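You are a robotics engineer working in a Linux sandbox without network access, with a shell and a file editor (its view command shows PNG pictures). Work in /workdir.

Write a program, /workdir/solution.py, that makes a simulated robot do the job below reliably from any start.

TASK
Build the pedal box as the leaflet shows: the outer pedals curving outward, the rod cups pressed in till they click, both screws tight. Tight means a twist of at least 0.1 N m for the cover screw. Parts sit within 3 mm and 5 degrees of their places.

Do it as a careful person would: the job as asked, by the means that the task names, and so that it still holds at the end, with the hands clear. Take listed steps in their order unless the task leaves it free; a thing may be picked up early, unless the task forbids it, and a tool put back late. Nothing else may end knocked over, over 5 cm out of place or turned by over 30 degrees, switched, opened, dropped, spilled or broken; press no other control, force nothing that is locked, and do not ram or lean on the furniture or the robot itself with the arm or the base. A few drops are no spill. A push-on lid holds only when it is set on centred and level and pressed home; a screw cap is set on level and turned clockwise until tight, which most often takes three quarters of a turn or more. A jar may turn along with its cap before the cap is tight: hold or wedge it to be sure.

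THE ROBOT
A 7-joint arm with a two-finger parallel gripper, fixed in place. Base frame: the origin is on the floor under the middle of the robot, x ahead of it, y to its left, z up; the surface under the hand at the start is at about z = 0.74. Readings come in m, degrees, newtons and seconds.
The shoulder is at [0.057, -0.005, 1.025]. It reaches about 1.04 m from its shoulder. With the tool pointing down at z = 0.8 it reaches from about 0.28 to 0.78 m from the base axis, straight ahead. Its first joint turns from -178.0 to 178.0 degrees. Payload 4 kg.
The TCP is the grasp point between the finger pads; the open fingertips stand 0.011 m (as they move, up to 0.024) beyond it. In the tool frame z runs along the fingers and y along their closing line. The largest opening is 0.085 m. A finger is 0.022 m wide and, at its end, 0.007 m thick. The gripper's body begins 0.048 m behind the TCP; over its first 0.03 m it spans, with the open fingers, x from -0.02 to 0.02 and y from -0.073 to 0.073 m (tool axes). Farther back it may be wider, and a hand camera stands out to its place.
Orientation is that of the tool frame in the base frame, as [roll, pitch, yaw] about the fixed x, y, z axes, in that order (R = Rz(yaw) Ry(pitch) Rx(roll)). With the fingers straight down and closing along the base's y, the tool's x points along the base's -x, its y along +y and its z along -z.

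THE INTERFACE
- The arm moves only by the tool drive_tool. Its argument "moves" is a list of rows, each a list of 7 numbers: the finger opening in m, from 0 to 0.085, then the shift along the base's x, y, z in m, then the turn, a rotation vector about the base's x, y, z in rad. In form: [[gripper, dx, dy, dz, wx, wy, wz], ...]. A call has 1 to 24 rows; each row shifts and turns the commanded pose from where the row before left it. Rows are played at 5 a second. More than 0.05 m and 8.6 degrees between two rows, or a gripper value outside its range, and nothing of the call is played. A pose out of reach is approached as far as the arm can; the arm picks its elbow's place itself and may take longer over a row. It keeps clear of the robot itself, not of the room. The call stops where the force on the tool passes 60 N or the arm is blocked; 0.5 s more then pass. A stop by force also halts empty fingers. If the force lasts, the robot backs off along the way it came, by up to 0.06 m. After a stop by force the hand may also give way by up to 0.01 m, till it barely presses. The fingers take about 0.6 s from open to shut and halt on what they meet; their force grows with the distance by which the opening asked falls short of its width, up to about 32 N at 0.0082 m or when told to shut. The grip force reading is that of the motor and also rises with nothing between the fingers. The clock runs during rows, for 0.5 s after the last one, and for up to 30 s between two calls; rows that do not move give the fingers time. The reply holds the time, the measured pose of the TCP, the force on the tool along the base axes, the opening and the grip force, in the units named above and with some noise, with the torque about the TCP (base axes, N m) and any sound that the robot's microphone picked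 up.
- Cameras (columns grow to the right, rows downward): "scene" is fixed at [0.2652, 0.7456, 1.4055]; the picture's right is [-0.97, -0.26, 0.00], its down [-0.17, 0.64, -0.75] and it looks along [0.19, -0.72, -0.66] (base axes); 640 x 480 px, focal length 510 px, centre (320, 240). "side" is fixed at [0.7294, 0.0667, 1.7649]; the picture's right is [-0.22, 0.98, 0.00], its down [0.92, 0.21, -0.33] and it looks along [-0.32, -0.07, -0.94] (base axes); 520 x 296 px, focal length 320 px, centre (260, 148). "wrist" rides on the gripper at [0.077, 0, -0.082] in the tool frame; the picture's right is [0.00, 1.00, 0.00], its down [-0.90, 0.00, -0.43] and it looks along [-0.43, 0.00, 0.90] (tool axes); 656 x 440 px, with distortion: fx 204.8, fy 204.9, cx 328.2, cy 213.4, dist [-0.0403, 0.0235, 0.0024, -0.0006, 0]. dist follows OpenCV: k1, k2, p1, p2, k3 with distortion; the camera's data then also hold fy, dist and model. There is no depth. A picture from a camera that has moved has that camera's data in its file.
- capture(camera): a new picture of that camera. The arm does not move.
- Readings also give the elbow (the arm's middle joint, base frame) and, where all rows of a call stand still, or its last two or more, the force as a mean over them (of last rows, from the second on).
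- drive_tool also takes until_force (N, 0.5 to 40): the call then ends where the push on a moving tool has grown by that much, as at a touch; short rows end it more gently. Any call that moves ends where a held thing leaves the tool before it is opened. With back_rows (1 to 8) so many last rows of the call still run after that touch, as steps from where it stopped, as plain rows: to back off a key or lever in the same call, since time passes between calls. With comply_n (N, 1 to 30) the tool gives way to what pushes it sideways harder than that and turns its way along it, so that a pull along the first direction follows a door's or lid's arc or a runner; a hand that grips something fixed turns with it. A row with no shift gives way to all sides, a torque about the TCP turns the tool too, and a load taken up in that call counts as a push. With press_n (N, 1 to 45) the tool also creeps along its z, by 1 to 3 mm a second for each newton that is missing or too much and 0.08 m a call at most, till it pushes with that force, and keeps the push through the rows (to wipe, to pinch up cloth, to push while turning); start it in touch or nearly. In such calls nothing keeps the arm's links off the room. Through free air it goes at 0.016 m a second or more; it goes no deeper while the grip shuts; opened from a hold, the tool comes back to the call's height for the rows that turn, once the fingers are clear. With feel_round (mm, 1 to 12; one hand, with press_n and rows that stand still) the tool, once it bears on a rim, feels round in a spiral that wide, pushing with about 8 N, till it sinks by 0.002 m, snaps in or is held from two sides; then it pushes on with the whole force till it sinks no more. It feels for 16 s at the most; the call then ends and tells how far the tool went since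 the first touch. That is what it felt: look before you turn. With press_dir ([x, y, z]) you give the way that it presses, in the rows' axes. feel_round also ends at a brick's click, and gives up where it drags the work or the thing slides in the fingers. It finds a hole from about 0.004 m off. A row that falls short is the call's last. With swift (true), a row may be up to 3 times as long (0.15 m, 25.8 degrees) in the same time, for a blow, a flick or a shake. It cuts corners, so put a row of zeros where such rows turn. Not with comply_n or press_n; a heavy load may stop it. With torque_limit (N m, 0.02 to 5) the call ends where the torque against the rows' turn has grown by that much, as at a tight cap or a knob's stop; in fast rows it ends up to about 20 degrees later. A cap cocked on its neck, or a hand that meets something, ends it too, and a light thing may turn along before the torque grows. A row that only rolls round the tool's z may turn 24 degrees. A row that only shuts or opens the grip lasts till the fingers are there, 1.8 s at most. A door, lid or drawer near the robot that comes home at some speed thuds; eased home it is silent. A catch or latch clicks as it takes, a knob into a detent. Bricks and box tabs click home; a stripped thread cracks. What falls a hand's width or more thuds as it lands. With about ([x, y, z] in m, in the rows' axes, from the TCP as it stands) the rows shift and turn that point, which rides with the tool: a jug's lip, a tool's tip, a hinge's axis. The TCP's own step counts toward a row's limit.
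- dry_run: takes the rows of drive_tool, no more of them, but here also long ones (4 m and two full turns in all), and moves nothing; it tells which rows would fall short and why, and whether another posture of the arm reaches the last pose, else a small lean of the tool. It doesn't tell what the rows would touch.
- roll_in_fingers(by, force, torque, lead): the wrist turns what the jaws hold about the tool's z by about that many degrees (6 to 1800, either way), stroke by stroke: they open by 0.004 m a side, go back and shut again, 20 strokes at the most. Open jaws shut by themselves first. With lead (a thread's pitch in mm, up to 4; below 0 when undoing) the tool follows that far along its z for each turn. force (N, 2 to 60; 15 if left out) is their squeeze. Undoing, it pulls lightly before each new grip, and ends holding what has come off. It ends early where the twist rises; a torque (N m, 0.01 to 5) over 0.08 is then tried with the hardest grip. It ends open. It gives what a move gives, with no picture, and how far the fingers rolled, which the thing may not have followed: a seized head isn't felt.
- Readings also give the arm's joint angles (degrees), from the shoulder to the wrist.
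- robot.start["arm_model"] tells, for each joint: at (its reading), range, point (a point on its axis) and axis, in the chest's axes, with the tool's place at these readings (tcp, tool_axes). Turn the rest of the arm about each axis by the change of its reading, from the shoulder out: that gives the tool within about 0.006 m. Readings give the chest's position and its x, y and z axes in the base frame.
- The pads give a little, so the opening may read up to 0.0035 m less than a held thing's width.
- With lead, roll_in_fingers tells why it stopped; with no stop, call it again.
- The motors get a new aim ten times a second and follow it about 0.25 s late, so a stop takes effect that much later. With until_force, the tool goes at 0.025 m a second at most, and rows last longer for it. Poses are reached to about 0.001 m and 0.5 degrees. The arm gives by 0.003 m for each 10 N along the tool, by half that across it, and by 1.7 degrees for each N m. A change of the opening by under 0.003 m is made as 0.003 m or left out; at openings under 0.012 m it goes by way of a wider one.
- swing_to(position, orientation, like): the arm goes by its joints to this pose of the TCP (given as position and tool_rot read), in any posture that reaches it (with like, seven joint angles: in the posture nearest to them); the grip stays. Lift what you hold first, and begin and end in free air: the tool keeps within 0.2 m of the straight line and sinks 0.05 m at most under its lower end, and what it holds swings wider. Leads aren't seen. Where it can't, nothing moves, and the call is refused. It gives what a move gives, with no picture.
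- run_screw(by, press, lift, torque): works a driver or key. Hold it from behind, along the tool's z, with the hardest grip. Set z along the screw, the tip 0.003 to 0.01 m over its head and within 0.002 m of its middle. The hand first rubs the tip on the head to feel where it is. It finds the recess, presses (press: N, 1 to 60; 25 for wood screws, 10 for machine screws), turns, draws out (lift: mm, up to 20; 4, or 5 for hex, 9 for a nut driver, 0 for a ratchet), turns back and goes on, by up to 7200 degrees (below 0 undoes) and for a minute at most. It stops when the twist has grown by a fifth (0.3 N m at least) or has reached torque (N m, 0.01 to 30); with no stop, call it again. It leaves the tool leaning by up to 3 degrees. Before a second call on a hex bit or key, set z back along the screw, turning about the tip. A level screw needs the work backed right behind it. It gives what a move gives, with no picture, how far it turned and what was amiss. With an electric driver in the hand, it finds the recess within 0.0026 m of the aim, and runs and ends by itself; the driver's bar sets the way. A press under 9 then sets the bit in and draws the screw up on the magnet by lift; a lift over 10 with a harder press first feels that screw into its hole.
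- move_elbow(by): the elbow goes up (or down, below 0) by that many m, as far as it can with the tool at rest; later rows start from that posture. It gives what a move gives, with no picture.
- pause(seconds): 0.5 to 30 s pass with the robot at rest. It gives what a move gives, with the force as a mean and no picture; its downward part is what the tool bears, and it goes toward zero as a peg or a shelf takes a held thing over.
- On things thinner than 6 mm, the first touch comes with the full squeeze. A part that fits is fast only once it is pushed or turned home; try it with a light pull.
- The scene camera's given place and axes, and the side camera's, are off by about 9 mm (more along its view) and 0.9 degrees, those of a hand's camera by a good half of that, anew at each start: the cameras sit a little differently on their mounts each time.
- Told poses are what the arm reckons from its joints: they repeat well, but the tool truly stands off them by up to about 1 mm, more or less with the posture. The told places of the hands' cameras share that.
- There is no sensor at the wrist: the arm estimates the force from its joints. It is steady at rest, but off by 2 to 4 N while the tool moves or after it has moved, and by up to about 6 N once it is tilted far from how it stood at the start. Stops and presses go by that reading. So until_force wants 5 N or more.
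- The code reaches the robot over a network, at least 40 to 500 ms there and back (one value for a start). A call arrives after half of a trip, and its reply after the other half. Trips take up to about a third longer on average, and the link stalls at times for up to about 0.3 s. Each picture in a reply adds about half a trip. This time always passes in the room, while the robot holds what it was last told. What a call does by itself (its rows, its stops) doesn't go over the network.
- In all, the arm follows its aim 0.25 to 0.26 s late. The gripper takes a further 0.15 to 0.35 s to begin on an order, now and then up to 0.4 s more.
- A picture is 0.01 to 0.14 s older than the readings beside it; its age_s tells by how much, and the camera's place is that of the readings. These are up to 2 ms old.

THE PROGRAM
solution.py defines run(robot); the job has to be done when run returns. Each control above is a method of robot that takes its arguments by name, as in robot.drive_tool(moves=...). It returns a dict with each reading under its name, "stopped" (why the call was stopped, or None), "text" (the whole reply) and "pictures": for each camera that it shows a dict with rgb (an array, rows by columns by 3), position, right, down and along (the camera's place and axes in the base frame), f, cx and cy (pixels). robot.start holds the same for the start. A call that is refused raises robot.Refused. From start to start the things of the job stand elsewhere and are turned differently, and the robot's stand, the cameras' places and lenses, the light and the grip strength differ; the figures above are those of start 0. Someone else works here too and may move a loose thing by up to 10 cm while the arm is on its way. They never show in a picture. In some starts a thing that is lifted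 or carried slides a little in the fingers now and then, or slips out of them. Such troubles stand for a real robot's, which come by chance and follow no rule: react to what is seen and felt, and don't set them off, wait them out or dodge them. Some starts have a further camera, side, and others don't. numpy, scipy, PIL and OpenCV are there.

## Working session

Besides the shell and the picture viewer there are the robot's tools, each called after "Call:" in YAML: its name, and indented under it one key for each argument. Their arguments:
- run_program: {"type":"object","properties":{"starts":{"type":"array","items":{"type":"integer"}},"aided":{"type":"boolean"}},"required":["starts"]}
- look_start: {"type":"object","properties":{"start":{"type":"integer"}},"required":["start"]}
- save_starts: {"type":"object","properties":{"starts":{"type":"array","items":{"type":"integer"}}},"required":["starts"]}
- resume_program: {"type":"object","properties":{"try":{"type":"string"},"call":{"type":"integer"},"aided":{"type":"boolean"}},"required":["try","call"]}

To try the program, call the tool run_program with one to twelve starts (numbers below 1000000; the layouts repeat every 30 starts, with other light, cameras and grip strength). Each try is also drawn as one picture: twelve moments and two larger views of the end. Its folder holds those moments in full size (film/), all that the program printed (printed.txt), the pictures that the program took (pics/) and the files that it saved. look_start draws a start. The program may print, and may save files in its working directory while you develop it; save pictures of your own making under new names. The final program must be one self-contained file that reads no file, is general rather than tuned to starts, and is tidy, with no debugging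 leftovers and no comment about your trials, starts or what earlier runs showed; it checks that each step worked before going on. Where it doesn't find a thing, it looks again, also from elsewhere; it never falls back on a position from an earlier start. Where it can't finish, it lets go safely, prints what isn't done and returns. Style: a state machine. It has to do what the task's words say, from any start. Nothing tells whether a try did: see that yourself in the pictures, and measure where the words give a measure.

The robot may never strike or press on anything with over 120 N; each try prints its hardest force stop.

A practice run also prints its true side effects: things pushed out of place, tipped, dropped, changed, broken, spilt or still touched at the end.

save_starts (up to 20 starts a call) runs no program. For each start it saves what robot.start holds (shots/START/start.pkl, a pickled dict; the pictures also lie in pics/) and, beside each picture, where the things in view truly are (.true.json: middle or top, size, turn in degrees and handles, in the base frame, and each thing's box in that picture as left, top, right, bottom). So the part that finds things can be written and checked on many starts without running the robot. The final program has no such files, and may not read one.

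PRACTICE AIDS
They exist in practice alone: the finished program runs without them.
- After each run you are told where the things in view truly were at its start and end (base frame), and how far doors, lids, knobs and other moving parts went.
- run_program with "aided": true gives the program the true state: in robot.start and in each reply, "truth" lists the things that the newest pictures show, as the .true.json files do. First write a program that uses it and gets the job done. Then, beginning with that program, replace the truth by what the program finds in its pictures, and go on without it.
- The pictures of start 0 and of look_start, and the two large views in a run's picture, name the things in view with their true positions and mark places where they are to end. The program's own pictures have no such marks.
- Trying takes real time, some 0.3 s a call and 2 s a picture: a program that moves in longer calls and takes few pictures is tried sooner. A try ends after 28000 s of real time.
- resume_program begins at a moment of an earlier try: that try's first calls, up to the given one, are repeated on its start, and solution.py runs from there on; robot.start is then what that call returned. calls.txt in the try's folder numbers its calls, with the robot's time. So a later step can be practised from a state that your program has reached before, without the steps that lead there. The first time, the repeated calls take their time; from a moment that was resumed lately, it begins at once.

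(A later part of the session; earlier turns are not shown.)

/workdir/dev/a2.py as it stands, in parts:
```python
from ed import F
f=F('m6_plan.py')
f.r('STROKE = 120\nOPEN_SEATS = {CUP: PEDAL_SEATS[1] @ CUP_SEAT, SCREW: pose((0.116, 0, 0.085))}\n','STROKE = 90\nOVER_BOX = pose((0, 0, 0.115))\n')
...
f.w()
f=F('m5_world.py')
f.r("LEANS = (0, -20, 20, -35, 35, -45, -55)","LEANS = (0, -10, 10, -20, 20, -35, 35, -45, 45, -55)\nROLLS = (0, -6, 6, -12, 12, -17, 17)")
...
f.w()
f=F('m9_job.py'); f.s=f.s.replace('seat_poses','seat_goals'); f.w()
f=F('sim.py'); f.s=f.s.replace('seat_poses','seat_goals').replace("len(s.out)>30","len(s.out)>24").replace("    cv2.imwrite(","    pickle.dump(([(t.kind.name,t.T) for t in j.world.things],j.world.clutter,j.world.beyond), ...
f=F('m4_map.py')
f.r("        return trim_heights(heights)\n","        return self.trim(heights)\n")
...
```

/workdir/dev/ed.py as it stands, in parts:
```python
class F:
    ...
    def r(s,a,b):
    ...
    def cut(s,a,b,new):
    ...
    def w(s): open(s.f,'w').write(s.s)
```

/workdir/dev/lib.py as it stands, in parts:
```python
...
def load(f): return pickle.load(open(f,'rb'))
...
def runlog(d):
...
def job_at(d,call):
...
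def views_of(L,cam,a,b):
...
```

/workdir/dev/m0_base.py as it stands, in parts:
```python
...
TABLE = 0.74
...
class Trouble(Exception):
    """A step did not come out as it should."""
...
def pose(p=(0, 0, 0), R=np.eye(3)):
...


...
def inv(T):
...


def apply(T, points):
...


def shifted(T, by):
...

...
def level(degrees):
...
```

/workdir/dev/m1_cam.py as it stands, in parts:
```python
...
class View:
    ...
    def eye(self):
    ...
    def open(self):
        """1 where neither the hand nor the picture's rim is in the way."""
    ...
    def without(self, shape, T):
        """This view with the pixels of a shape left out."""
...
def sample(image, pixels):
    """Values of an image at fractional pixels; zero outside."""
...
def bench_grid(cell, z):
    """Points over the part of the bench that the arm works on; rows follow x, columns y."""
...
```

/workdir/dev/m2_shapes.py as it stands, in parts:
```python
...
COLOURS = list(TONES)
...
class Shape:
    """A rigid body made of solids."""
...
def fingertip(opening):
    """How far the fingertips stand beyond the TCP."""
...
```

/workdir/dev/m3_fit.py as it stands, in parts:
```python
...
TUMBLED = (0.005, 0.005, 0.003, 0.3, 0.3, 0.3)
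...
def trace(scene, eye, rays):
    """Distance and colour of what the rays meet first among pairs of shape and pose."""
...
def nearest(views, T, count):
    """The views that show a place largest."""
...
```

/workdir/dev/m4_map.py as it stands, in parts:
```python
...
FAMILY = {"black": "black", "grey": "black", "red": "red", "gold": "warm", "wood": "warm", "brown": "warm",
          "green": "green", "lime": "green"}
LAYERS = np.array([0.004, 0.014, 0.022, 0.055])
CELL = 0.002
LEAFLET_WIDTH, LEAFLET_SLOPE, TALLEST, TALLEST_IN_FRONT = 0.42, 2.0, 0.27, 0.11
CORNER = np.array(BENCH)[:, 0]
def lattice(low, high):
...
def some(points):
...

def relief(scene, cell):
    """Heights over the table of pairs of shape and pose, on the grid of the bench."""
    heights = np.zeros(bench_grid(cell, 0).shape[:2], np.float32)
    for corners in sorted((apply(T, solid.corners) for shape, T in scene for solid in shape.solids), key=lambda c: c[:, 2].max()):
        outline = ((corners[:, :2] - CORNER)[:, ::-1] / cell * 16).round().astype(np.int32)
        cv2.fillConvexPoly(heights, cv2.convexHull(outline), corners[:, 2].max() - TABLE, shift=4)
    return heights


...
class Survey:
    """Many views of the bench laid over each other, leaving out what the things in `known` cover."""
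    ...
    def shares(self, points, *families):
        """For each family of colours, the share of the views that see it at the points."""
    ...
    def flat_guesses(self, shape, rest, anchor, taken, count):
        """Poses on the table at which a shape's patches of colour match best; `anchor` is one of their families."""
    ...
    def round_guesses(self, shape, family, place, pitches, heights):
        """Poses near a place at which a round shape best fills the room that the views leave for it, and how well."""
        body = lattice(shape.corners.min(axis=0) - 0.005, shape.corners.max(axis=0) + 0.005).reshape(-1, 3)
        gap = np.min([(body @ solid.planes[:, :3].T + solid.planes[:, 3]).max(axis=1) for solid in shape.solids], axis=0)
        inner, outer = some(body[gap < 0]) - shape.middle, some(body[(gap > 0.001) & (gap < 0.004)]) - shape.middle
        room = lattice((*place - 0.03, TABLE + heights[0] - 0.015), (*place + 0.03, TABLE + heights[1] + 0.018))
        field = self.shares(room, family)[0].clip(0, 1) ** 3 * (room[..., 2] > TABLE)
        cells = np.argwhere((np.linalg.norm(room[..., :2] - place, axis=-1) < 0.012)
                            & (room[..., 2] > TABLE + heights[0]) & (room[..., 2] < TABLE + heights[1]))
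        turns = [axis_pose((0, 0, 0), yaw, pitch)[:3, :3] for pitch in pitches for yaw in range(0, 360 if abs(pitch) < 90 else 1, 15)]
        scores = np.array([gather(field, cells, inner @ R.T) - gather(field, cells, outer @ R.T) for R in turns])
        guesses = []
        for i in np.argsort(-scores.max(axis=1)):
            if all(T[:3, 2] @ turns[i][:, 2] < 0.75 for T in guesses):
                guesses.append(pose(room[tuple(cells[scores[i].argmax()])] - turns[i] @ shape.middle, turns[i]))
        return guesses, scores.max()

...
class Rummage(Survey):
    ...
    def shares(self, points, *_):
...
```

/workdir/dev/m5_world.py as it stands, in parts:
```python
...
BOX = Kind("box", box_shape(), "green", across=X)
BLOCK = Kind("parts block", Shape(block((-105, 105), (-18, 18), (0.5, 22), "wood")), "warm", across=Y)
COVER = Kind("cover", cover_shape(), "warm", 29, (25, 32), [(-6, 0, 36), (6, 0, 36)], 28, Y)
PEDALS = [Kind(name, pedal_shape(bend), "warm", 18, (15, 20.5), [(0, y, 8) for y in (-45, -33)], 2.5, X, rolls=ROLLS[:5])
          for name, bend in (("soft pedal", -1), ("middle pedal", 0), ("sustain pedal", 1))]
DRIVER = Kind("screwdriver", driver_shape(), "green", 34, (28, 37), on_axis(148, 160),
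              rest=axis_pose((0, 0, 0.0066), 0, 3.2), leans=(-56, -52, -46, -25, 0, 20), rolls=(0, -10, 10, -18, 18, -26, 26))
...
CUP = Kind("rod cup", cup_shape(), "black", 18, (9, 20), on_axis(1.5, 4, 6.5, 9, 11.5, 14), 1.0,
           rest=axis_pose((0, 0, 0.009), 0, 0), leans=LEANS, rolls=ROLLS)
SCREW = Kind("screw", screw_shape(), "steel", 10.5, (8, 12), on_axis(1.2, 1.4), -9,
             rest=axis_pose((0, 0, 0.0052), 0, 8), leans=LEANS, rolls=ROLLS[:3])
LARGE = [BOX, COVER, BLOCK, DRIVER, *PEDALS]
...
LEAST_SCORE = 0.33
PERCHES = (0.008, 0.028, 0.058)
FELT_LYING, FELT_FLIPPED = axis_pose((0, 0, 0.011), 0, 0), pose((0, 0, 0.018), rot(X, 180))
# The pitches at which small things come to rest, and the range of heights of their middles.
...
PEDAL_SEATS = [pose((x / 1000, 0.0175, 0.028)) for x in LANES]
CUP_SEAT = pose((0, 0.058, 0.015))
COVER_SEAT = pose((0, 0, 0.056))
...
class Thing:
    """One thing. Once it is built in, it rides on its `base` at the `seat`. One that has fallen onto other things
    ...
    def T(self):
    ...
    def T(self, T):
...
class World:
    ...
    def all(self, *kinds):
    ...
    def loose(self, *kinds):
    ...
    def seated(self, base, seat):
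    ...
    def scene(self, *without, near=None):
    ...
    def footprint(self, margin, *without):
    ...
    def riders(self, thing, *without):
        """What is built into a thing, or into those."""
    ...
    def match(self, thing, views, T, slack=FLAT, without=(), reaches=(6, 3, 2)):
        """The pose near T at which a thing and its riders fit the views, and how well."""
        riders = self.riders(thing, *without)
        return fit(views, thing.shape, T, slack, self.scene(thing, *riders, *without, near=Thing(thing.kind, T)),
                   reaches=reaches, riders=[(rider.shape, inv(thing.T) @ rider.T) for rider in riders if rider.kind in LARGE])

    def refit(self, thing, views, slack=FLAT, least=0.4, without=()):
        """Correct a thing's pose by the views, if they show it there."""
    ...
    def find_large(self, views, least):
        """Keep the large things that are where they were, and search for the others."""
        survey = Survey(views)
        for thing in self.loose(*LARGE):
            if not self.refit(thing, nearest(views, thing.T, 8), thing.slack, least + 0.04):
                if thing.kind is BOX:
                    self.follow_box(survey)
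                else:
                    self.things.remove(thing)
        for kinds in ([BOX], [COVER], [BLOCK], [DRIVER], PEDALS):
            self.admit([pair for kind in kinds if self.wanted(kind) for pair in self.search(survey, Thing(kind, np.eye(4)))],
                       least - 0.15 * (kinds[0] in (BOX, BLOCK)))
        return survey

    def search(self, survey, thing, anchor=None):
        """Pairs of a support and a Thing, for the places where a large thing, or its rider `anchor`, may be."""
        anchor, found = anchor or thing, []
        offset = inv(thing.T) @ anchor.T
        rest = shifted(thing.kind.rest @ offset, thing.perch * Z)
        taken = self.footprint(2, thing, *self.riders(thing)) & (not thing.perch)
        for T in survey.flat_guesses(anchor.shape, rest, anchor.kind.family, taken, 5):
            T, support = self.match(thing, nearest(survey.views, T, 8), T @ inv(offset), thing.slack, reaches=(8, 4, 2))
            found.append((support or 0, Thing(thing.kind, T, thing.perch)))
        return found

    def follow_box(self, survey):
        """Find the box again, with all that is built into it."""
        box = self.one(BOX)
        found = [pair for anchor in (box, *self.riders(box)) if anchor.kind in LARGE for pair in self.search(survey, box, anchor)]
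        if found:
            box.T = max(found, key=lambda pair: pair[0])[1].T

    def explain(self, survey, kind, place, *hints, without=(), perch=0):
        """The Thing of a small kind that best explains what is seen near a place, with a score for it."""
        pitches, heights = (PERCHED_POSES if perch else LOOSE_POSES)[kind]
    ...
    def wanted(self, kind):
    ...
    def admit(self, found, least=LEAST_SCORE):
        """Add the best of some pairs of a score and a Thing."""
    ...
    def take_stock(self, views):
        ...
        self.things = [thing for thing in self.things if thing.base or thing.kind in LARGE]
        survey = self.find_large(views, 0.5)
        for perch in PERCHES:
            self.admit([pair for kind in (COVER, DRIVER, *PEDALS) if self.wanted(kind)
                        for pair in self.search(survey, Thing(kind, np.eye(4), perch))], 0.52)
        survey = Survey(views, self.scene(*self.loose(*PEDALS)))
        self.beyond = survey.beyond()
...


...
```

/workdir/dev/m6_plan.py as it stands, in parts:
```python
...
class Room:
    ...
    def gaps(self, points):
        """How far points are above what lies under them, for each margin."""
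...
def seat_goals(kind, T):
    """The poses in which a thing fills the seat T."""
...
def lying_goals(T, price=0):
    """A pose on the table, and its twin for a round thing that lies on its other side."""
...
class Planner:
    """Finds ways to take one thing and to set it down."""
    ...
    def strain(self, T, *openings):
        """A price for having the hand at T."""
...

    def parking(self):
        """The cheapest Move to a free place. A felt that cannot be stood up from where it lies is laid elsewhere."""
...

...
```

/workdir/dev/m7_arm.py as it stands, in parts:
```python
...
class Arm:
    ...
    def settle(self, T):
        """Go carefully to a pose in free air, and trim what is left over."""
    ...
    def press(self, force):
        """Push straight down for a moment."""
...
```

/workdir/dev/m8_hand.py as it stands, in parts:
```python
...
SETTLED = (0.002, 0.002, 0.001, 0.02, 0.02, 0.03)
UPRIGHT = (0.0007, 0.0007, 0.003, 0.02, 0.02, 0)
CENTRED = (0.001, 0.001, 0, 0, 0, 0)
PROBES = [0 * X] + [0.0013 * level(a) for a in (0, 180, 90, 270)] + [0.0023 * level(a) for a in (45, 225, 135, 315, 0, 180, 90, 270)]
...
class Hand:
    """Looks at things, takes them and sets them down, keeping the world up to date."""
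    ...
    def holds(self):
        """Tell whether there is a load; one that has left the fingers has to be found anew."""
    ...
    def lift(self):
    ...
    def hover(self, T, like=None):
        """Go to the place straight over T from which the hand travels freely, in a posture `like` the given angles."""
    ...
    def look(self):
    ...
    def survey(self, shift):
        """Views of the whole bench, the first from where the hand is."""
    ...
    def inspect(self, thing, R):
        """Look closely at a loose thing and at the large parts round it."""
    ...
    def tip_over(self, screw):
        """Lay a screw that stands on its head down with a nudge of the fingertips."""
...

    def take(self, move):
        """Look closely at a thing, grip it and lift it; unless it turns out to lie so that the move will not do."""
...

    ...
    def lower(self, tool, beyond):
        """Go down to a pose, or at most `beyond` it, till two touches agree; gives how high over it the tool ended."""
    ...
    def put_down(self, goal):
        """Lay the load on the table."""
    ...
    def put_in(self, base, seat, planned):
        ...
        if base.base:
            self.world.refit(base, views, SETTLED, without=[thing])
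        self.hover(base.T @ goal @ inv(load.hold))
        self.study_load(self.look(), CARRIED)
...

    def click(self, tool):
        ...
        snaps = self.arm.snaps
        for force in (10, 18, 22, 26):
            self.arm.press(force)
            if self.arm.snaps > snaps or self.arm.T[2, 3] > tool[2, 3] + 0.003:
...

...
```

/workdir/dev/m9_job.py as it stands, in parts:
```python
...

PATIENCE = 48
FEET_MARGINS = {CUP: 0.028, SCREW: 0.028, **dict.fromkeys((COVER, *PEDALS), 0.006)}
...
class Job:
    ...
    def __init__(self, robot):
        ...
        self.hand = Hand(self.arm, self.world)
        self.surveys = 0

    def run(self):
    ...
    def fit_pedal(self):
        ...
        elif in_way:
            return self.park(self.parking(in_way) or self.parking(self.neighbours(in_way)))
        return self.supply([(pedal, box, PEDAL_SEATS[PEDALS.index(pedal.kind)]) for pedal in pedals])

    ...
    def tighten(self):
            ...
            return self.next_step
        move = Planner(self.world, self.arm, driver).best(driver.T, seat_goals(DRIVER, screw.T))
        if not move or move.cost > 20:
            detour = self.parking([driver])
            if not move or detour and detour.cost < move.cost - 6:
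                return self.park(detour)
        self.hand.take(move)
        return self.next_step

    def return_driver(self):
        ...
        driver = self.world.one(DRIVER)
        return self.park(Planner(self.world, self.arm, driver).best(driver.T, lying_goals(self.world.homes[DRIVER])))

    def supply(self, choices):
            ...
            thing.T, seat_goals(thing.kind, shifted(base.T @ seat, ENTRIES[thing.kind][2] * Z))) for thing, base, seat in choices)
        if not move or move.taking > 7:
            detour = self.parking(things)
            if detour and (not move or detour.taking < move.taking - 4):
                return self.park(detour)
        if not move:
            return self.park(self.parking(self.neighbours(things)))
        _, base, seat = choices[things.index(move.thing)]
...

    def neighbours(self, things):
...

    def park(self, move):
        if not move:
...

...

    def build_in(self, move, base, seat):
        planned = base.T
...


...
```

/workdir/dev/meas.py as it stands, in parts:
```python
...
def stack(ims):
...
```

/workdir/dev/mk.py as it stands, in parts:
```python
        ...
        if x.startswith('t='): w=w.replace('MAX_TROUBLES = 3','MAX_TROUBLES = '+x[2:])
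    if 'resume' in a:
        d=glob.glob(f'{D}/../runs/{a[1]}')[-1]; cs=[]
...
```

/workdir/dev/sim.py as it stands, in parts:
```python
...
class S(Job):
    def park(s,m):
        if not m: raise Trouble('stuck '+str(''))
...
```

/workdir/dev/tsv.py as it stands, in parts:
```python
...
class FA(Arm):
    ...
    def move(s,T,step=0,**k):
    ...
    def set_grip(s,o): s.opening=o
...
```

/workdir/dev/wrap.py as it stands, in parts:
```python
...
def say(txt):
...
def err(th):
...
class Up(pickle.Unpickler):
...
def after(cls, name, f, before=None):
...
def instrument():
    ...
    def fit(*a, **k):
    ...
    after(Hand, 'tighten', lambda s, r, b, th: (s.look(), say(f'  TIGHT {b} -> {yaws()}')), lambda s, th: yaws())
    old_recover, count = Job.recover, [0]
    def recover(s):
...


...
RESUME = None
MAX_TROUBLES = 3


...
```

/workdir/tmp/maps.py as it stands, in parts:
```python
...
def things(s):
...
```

```bash
cd /workdir/dev; cat > v.py <<'EOF'
from lib import *
import re
def one(d):
    R=os.path.basename(d); L=runlog(R); out=[]; tr=open(d+'/trace.txt').read().split('\n'); kind=None
    for l in tr:
        m=re.match(r'\[(\d+)',l)
        if not m: continue
        n=int(m[1])
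        if t:=re.search(r'TAKE (.*?) at',l): kind=t[1]; n0=n; nb=None; lows=[]
        elif kind=='rod cup' and '  box ' in l: nb=n
        elif kind=='rod cup' and nb and (t:=re.search(r'lower (\S+)',l)): lows.append((n,float(t[1])))
        elif kind=='rod cup' and nb and lows and ('sits' in l or 'TROUBLE' in l):
            kind=None; j=job_at(R,n0); w=j.world; V=views_of(L,j.arm.camera,nb-8,nb)[-2:]
            p=next(p for p in w.all(*PEDALS) if not w.seated(p,CUP_SEAT)); box=w.one(BOX)
            for c in w.loose(CUP): w.things.remove(c)
            V=[v.without(CUP.shape,v.tool@pose((0,0,.02))) for v in V]
            w.refit(box,V); before=p.own; res=[]
            w.refit(p,V,SETTLED); res.append(p.T); p.own=before; res.append(p.T); p.own=p.seat; res.append(p.T)
            res.append(fit(V,p.shape,p.T,(.001,.0002,.0002,0,0,.01),w.scene(p,near=p),box.T[:3,:3])[0])
            last=[x for x in L.values() if x[0]=='capture' and any(t['name']=='rod cup' and abs(t['centre'][2]-.786)<.0015 and math.dist(t['centre'][:2],(p.T@CUP_SEAT)[:2,3])<.01 for t in x[2]['truth'])]
            if not last: continue
            tr_=next(t['centre'] for t in last[0][2]['truth'] if t['name']=='rod cup' and math.dist(t['centre'][:2],(p.T@CUP_SEAT)[:2,3])<.01)
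            e=[(box.T[:3,:3].T@((T@CUP_SEAT)[:3,3]-tr_+.0035*Z))*1000 for T in res]
            z0=L[lows[0][0]][2]['position'][2]-lows[0][1]/1000
            pr=[(L[k][1]['press_n'],round((L[k][2]['position'][2]-z0)*1000,1),'S'*('snap' in L[k][2]['text'])) for k in range(nb,n) if 'press_n' in L[k][1]]
            out.append((R,np.array(e),[h for _,h in lows],pr))
    return out
import multiprocessing as mp
with mp.get_context('fork').Pool(2) as p: A=[x for r in p.imap(one,sorted(glob.glob('../runs/03[024]_*'))) for x in r]
pickle.dump(A,open('../tmp/cups.pkl','wb'))
E=np.array([a[1] for a in A]); print(len(E))
for k,nm in enumerate(('refit','as seated','nominal','constrained')): print(nm,E[:,k].mean(0).round(2),E[:,k].std(0).round(2),np.abs(E[:,k]).max(0).round(1))
for a in A:
    if len(a[2])>1: print(a[0],a[1][[0,3]].round(1).tolist(),a[2][:6],a[3][:7])
print([ (a[2][0],[(f,h) for f,h,s in a[3]]) for a in A if len(a[2])==1][:30])
EOF
time python v.py
```

```text
92
refit [-0.02 -0.58 -0.31] [0.72 1.17 0.69] [1.7 5.  2. ]
as seated [-0.2  -1.01  0.1 ] [1.02 1.13 0.57] [2.4 3.8 1.9]
nominal [-0.18 -0.79  0.49] [0.94 0.81 0.1 ] [2.5 2.7 0.5]
constrained [ 0.11 -0.78  0.45] [0.88 0.8  0.11] [2.3 2.6 0.5]
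032_start17 [[0.7, -0.6, -1.0], [-0.0, -1.4, 0.5]] [6.7, 8.3, 2.0] [(10, 1.3, ''), (18, -0.1, 'S')]
032_start24 [[0.5, -2.2, 1.5], [-0.1, -1.2, 0.5]] [6.0, 6.0, -0.2] [(10, 5.7, ''), (10, 5.6, ''), (10, -1.0, ''), (18, -2.3, 'S')]
032_start26 [[1.4, 0.2, -0.8], [2.0, -0.3, 0.4]] [3.4, 3.5, 9.8, 3.5, 8.1, 10.0] [(10, 3.1, ''), (10, 3.1, ''), (10, 3.2, ''), (10, 2.9, ''), (18, 1.7, 'S')]
032_start27 [[-1.0, 0.9, -1.3], [-1.3, 0.1, 0.5]] [6.6, 1.9] [(10, 1.0, ''), (18, 0.1, 'S')]
034_start132 [[-0.5, -4.4, 0.1], [-0.6, -1.0, 0.4]] [6.3, 6.6, 6.6, 6.5, 6.4, 5.1] [(10, 6.0, ''), (10, 5.9, ''), (10, -1.0, ''), (18, -2.0, 'S')]
034_start136 [[1.2, 1.9, -0.7], [1.1, 0.6, 0.5]] [4.1, 4.3, 4.3, 7.0, 4.6, 4.8] [(10, 3.9, ''), (10, 3.9, ''), (10, 3.6, ''), (10, 3.2, ''), (10, 3.5, ''), (10, 3.5, ''), (10, 3.5, '')]
034_start136 [[-0.9, -2.2, -1.9], [-0.8, 1.1, 0.5]] [8.2, 8.6, 8.4, 8.5, 8.3, 8.4] []
034_start136 [[0.3, -3.6, -0.7], [0.7, 0.8, 0.4]] [6.9, 6.7, 6.8, 6.7, 6.7, 6.9] []
034_start136 [[-0.2, -3.5, -0.8], [0.3, 0.7, 0.4]] [7.0, 7.0, 7.3, 7.1, 7.3, 7.0] []
034_start137 [[1.5, -1.3, -0.6], [1.2, -0.2, 0.4]] [6.8, 6.9, 5.3] [(10, -0.2, ''), (18, -1.7, 'S')]
034_start138 [[-1.7, -0.9, -1.6], [-1.1, -0.8, 0.5]] [4.9, 4.8, 5.0, 4.5, 5.2, 4.4] [(10, 3.8, ''), (10, 3.8, ''), (10, 3.7, ''), (10, 4.0, ''), (10, 3.8, ''), (10, 3.8, ''), (10, 3.8, '')]
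034_start139 [[-0.7, -5.0, 0.3], [-0.6, -1.2, 0.5]] [4.4, 4.5, 4.5, 4.5, 4.5, 4.3] [(10, 4.1, ''), (10, 4.0, ''), (10, 4.0, ''), (10, 4.0, ''), (10, 4.0, ''), (10, -2.7, ''), (18, -3.9, 'S')]
[(0.6, [(10, 0.1), (18, -1.0)]), (-0.1, [(10, -0.6), (18, -1.9)]), (0.2, [(10, -0.1), (18, -1.4)]), (0.0, [(10, -0.4), (18, -1.6)]), (0.3, [(10, 0.0), (18, -1.1)]), (1.6, [(10, 1.1), (18, 0.0)]), (0.9, [(10, -0.1), (18, -1.1)]), (1.6, [(10, 1.3), (18, 0.3)]), (2.5, [(10, 2.2), (18, 0.9)]), (0.8, [(10, 0.3), (18, -0.9)]), (-0.3, [(10, -1.2), (18, -2.2)]), (0.4, [(10, 0.2), (18, -1.0)]), (-0.4, [(10, -0.6), (18, -1.8)]), (0.4, [(10, -0.3), (18, -1.5)]), (1.4, [(10, 1.0), (18, 0.1)]), (0.3, [(10, 0.0), (18, -1.0)]), (2.2, [(10, 1.7), (18, 0.6)]), (0.7, [(10, 0.6), (18, -0.9)]), (0.6, [(10, 0.1), (18, -1.1)]), (-0.4, [(10, -0.6), (18, -1.9)]), (-0.2, [(10, -0.5), (18, -1.5)]), (0.7, [(10, 0.3), (18, -1.3)]), (0.3, [(10, -0.1), (18, -1.1)]), (0.7, [(10, 0.3), (18, -0.7)]), (1.6, [(10, 1.1), (18, 0.2)]), (-0.3, [(10, -0.5), (18, -1.4)]), (1.1, [(10, 1.0), (18, -0.1)]), (1.5, [(10, 0.8), (18, -0.4)]), (0.9, [(10, 0.0), (18, -0.9)]), (1.1, [(10, 0.8), (18, -0.4)])]
real	0m18.615s
user	0m29.444s
sys	0m3.489s
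```

```bash
cd /workdir/dev; cat > e.py <<'EOF'
from ed import F
F('m4_map.py').r('''def relief(scene, cell):''','''def halo(shape):
    """Some points inside a shape, and some just outside of it."""
    body = lattice(shape.corners.min(axis=0) - 0.005, shape.corners.max(axis=0) + 0.005).reshape(-1, 3)
    gap = np.min([(body @ solid.planes[:, :3].T + solid.planes[:, 3]).max(axis=1) for solid in shape.solids], axis=0)
    return some(body[gap < 0]), some(body[(gap > 0.001) & (gap < 0.004)])


def coloured(scene, family):
    """The parts of pairs of shape and pose that have one family of colours."""
    return [(Shape(*solids), T) for shape, T in scene
            if (solids := [solid for solid in shape.solids if FAMILY.get(COLOURS[solid.colour]) == family])]


def relief(scene, cell):''').cut('''        body = lattice(shape.corners.min(axis=0) - 0.005, shape.corners.max(axis=0) + 0.005).reshape(-1, 3)
        gap = np.min([(body @ solid.planes[:, :3].T + solid.planes[:, 3]).max(axis=1) for solid in shape.solids], axis=0)
        inner,''','        room = lattice((*place','''        inner, outer = (points - shape.middle for points in halo(shape))
''').w()
s=open('m4_map.py').read().rstrip('\n')+'''


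def tumbled_guesses(views, scene, kind):
    """Poses at any slant, on or against the things of a scene, at which a large thing's colours best fill the room that
    the views leave for them. Each is the best of a swarm of poses that closes in."""
    room = np.stack([bench_grid(VOXEL, TABLE + z) for z in np.arange(0, 0.15, VOXEL)], axis=2)
    near = ndimage.distance_transform_edt(relief(scene, VOXEL) == 0) * VOXEL < 0.18
    fields, halos, random = {}, {}, np.random.default_rng(0)
    for family in ("black", "warm", "green"):
        for part, rest in coloured([(kind.shape, kind.rest)], family):
            fields[family], halos[family] = np.zeros(room.shape[:3]), [apply(rest, points[:60]) for points in halo(part)]
            fields[family][near] = Survey(views, coloured(scene, family)).shares(room[near], family)[0].clip(0, 1) ** 3
    middle, anchor = halos[kind.family][0].mean(axis=0), fields[kind.family]

    def cells(swarm, points):
        turns = Rotation.from_euler("xyz", swarm[:, 3:]).as_matrix()
        return (np.einsum("nij,kj->nki", turns, points - middle) + swarm[:, None, :3] - room[0, 0, 0]).T / VOXEL

    def score(swarm):
        return sum(sign * ndimage.map_coordinates(fields[family], cells(swarm, points), order=1).mean(axis=0)
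                   for family in fields for sign, points in zip((1, -1), halos[family])) - (np.abs(swarm[:, 3:5]) > 1.1).any(axis=1)

    for _ in range(6):
        if anchor.max() < 0.4:
            return
        swarm = np.c_[random.choice(room[anchor >= 0.4], 6000), random.uniform(-1, 1, (6000, 3)) * (0.9, 0.9, math.pi)]
        swarm[:, :3] -= Rotation.from_euler("xyz", swarm[:, 3:]).apply(random.choice(halos[kind.family][0], 6000) - middle)
        for spread in np.geomspace(1, 0.1, 14):
            best = swarm[np.argsort(-score(swarm))[:60]]
            swarm = np.r_[best, best.repeat(12, axis=0) + spread * random.normal(size=(720, 6)) * np.repeat((0.008, 0.15), 3)]
        yield pose(best[0, :3], Rotation.from_euler("xyz", best[0, 3:]).as_matrix()) @ pose(-middle) @ kind.rest
        anchor = anchor * (np.linalg.norm(room - best[0, :3], axis=-1) > 0.03)

'''
open('m4_map.py','w').write(s.replace('CELL = 0.002\n','CELL, VOXEL = 0.002, 0.004\n'))

F('m5_world.py').r('PERCHES = (0.008, 0.028, 0.058)\n','').r('CUP_SEAT = pose((0, 0.058, 0.015))','CUP_SEAT = pose((0, 0.0587, 0.0148))'
).r('''        return fit(views, thing.shape, T, slack, self.scene(thing, *riders, *without, near=Thing(thing.kind, T)),
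                   reaches=reaches, riders=[(rider.shape, inv(thing.T) @ rider.T) for rider in riders if rider.kind in LARGE])''',
'''        return fit(views, thing.shape, T, slack, self.scene(thing, *riders, *without, near=Thing(thing.kind, T)),
                   thing.base.T[:3, :3] if thing.base else np.eye(3), reaches,
                   [(rider.shape, inv(thing.T) @ rider.T) for rider in riders if rider.kind in LARGE])'''
).cut('''        rest = shifted(thing.kind.rest @ offset, thing.perch * Z)''','    def follow_box','''        taken = self.footprint(2, thing, *self.riders(thing))
        for T in survey.flat_guesses(anchor.shape, thing.kind.rest @ offset, anchor.kind.family, taken, 5):
            T, support = self.match(thing, nearest(survey.views, T, 8), T @ inv(offset), reaches=(8, 4, 2))
            found.append((support or 0, Thing(thing.kind, T)))
        return found

    def find_tumbled(self, views, kind):
        """Search for a large thing that has fallen onto or against other things."""
        found = []
        for T in tumbled_guesses(views, self.scene(), kind):
            T, support = self.match(Thing(kind, T), nearest(views, T, 8), T, TUMBLED, reaches=(8, 5, 3, 2))
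            found.append((support or 0, Thing(kind, T, max(T[2, 3] - TABLE, 1e-4))))
        self.admit(found, 0.5)

''').cut('''        for perch in PERCHES:''','        survey = Survey(views, self.scene(*self.loose(*PEDALS)))','''        for kind in (COVER, DRIVER, *PEDALS):
            if self.wanted(kind):
                self.find_tumbled(views, kind)
''').r("        survey = self.find_large(views, 0.5)\n","        self.find_large(views, 0.5)\n").r('''                       least - 0.15 * (kinds[0] in (BOX, BLOCK)))
        return survey
''','''                       least - 0.15 * (kinds[0] in (BOX, BLOCK)))
''').w()

F('m6_plan.py').r('''    def parking(self):''','''    def dragging(self):
        """The poses between which the shut fingertips, pressed on top of the thing, slide it toward free room; or None."""
        world, thing = self.world, self.thing
        cloud, spot = apply(thing.T, thing.shape.cloud(lambda _: 0.004)), apply(thing.T, self.kind.contacts.mean(axis=0))
        spot[2] = cloud[np.linalg.norm((cloud - spot)[:, :2], axis=1) < 0.011, 2].max()
        space = ndimage.distance_transform_edt(~(world.footprint(0, thing) | (world.clutter > 0) | world.beyond)) * CELL

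        def blocked(shift):
            return max((self.room.gaps(cloud + share * shift)[:, 0] < -0.003).sum() for share in (0.25, 0.5, 0.75, 1))

        def room_at(shift):
            return sample(space, (spot + shift - (*CORNER, 0))[None, 1::-1] / CELL)[0]

        shifts = [length * level(yaw) for length in (0.02, 0.035, 0.05) for yaw in range(0, 360, 20)]
        for shift in sorted(shifts, key=room_at, reverse=True):
            if room_at(shift) > room_at(0 * Z) and blocked(shift) <= blocked(0 * Z):
                starts = [pose(spot + 0.011 * abs(R[2, 0]) * (Z + R[:, 0] / (R[2, 0] or 1) * 0) - fingertip(0) * R[:, 2], R)
                          for R in (hand_axes(yaw, lean) for lean in (0, -12, 12) for yaw in range(0, 360, 15))]
                prices = [self.strain(T, 0) + self.strain(shifted(T, shift), 0) + 10 * abs(T[2, 0]) for T in starts]
                if min(prices) < math.inf:
                    return starts[np.argmin(prices)], shifted(starts[np.argmin(prices)], shift)
        return None

    def parking(self):''').r("pose(spot + 0.011 * abs(R[2, 0]) * (Z + R[:, 0] / (R[2, 0] or 1) * 0) - fingertip(0) * R[:, 2], R)","pose(spot - R @ (-0.008 * np.sign(round(R[2, 0], 2)), 0, fingertip(0)), R)").w()

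F('m8_hand.py').r('''CENTRED = (0.001''','''SLOTTED = (0.002, 0.0003, 0.0002, 0, 0, 0.02)
CENTRED = (0.001''').r('''            self.world.refit(base, views, SETTLED, without=[thing])
''','''            base.own = base.seat if thing.kind is CUP else base.own
            self.world.refit(base, views, SLOTTED if thing.kind is CUP else SETTLED, without=[thing])
''').r('''        for force in (10, 18, 22, 26):
''','''        self.arm.press(10)
        for force in (18, 22, 26):
''').r('''    def take(self, move):''','''    def drag(self, thing):
        """Slide a thing toward free room; tells whether there was a way."""
        way = Planner(self.world, self.arm, thing).dragging()
        if way:
            self.inspect(thing, way[0][:3, :3])
            way = Planner(self.world, self.arm, thing).dragging()
        if way:
            start, end = way
            self.arm.set_grip(0)
            self.hover(start)
            self.arm.settle(shifted(start, 0.008 * Z))
            self.lower(start, 0.004)
            self.arm.move(shifted(self.arm.T, end[:3, 3] - start[:3, 3]), 0.003, press_n=8, press_dir=[0, 0, -1])
            self.arm.move(shifted(self.arm.T, 0.012 * Z), 0.002)
            self.lift()
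        return bool(way)

    def take(self, move):''').w()

F('m9_job.py').r('PATIENCE = 48','PATIENCE = 60').r('''        self.surveys = 0
''','''        self.surveys, self.stuck = 0, []
''').r('''            return self.park(self.parking(in_way) or self.parking(self.neighbours(in_way)))''','''            return self.park(self.parking(in_way) or self.parking(self.neighbours(in_way)), in_way)'''
).r('''        move = Planner(self.world, self.arm, driver).best(driver.T, seat_goals(DRIVER, screw.T))
''','''        move = not driver.perch and Planner(self.world, self.arm, driver).best(driver.T, seat_goals(DRIVER, screw.T))
''').r('''                return self.park(detour)
        self.hand.take(move)''','''                return self.park(detour, [driver])
        self.hand.take(move)''').r('''lying_goals(self.world.homes[DRIVER])))''','''lying_goals(self.world.homes[DRIVER])), [driver])'''
).r('''        if not move or move.taking > 7:
            detour = self.parking(things)
            if detour and (not move or detour.taking < move.taking - 4):
                return self.park(detour)
''','''        if move and move.thing.kind in LARGE and move.thing.perch and (detour := self.parking([move.thing])):
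            return self.park(detour)
        if not move or move.taking > 7:
            detour = self.parking(things)
            if detour and (not move or detour.taking < move.taking - 4):
                return self.park(detour)
''').r("            return self.park(self.parking(self.neighbours(things)))","            return self.park(self.parking(self.neighbours(things)), things)"
).cut('    def park(self, move):','    def build_in(','''    def park(self, move, things=()):
        """Carry a move out. Without one, the `things` are stuck."""
        if not move:
            self.stuck = things
            return self.nudge
        if self.hand.take(move):
            self.hand.put_down(self.hand.load.goal)
        return self.next_step

    def nudge(self):
        """Tip over or slide away one of the things for which no grip was found."""
        standing = [thing for thing in self.stuck if thing.kind is SCREW and thing.T[2, 2] < -0.9]
        if standing:
            self.hand.tip_over(standing[0])
        elif not any(self.hand.drag(thing) for thing in self.stuck):
            raise Trouble("no way to grip the next part was found")
        return self.survey

''').w()
F('sim.py').r('def park(s,m):','def park(s,m,th=()):').w()
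F('wrap.py').r('''    old_recover, count''','''    after(Hand, 'drag', lambda s, r, b, th: (s.look(), say(f'  DRAG {th.kind.name} {r} {err(th)}')))
    if STRESS:
        rng, old_check, drops = np.random.default_rng(int(abs(P.start['pictures']['wrist']['rgb'].sum()))), Hand.check_load, {}
        def check_load(s):
            if s.holds() and sys._getframe(1).f_code.co_name in ('hover', 'look'):
                k = s.load.thing.kind; name = k.name.split()[-1]
                near = np.linalg.norm(s.arm.T[:2, 3] - s.world.one(BOX).T[:2, 3]) < 0.19
                if drops.get(name, 0) < STRESS.get(name, 0) and rng.random() < (0.3 if near else 0.02):
                    drops[name] = drops.get(name, 0) + 1
                    s.arm.move(shifted(s.arm.T, [*rng.normal(0, .012, 2), 0.002])); say(f'DROP {k.name} at {s.arm.T[:3,3].round(3).tolist()}')
                    s.arm.set_grip(s.arm.opening + 0.012); s.arm.dropped = True
            old_check(s)
        Hand.check_load = check_load
    old_recover, count''').r('MAX_TROUBLES = 3','MAX_TROUBLES = 3\nSTRESS = None').w()
F('mk.py').r("    if 'resume' in a:","        if x.startswith('s='): w=w.replace('STRESS = None','STRESS = dict('+x[2:]+')')\n    if 'resume' in a:").w()
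EOF
python e.py && cat > v.py <<'EOF'
from lib import *
import re
R='034_start137'; L=runlog(R)
for n in [1182,1242,1303,1364,1426,1485]:
    j=job_at(R,1182); w=j.world; V=views_of(L,j.arm.camera,n-62,n)[-17:]; t0=time.time()
    for d in w.all(DRIVER): w.things.remove(d)
    out=[]
    for T in tumbled_guesses(V,w.scene(),DRIVER):
        T2,s=w.match(Thing(DRIVER,T),nearest(V,T,8),T,TUMBLED,reaches=(8,5,3,2)); out.append((np.round(apply(T2,(0,0,.102)),3).tolist(),round(T2[2,2],2),round(s or 0,2)))
    print(n,f'{time.time()-t0:.0f}s',out)
j=job_at('034_start130',476); w=j.world; p=w.one(PEDALS[0]); t0=time.time(); a,b=Planner(w,j.arm,p).dragging(); print(time.time()-t0,a,b[:3,3])
EOF
python v.py
```

```text
1182 8s [([0.43, 0.195, 0.806], np.float64(0.65), 0.7), ([0.43, 0.196, 0.806], np.float64(0.65), 0.71), ([0.442, 0.275, 0.877], np.float64(-0.66), 0.18), ([0.43, 0.196, 0.806], np.float64(0.65), 0.7), ([0.43, 0.196, 0.806], np.float64(0.65), 0.71), ([0.441, 0.269, 0.874], np.float64(-0.68), 0.19)]
1242 7s [([0.435, 0.2, 0.82], np.float64(-0.88), 0.18), ([0.438, 0.202, 0.817], np.float64(-0.84), 0.17), ([0.436, 0.202, 0.822], np.float64(-0.91), 0.18), ([0.439, 0.201, 0.82], np.float64(-0.82), 0.17), ([0.435, 0.199, 0.821], np.float64(-0.85), 0.21), ([0.435, 0.199, 0.82], np.float64(-0.83), 0.22)]
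1303 7s [([0.43, 0.195, 0.807], np.float64(0.64), 0.67), ([0.433, 0.187, 0.815], np.float64(-0.89), 0.11), ([0.44, 0.196, 0.825], np.float64(-0.82), 0.17), ([0.44, 0.197, 0.825], np.float64(-0.82), 0.17), ([0.43, 0.195, 0.807], np.float64(0.64), 0.66), ([0.43, 0.195, 0.807], np.float64(0.65), 0.67)]
1364 7s [([0.43, 0.196, 0.806], np.float64(0.65), 0.76), ([0.43, 0.195, 0.806], np.float64(0.65), 0.77), ([0.43, 0.195, 0.807], np.float64(0.64), 0.72), ([0.43, 0.195, 0.806], np.float64(0.65), 0.76), ([0.43, 0.195, 0.806], np.float64(0.65), 0.76), ([0.43, 0.196, 0.806], np.float64(0.65), 0.76)]
1426 7s [([0.435, 0.201, 0.821], np.float64(-0.89), 0.19), ([0.437, 0.2, 0.822], np.float64(-0.85), 0.17), ([0.437, 0.2, 0.821], np.float64(-0.85), 0.16), ([0.438, 0.2, 0.822], np.float64(-0.85), 0.16), ([0.43, 0.195, 0.806], np.float64(0.65), 0.7), ([0.437, 0.2, 0.821], np.float64(-0.84), 0.18)]
1485 7s [([0.441, 0.275, 0.877], np.float64(-0.66), 0.2), ([0.441, 0.274, 0.876], np.float64(-0.66), 0.18), ([0.43, 0.195, 0.806], np.float64(0.64), 0.74), ([0.441, 0.275, 0.878], np.float64(-0.65), 0.21), ([0.439, 0.275, 0.877], np.float64(-0.67), 0.22), ([0.43, 0.195, 0.806], np.float64(0.65), 0.74)]
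0.260448694229126 [[-0.     -1.      0.      0.4247]
 [-0.9781  0.      0.2079  0.5629]
 [-0.2079  0.     -0.9781  0.7786]
 [ 0.      0.      0.      1.    ]] [0.4334 0.5137 0.7786]
```

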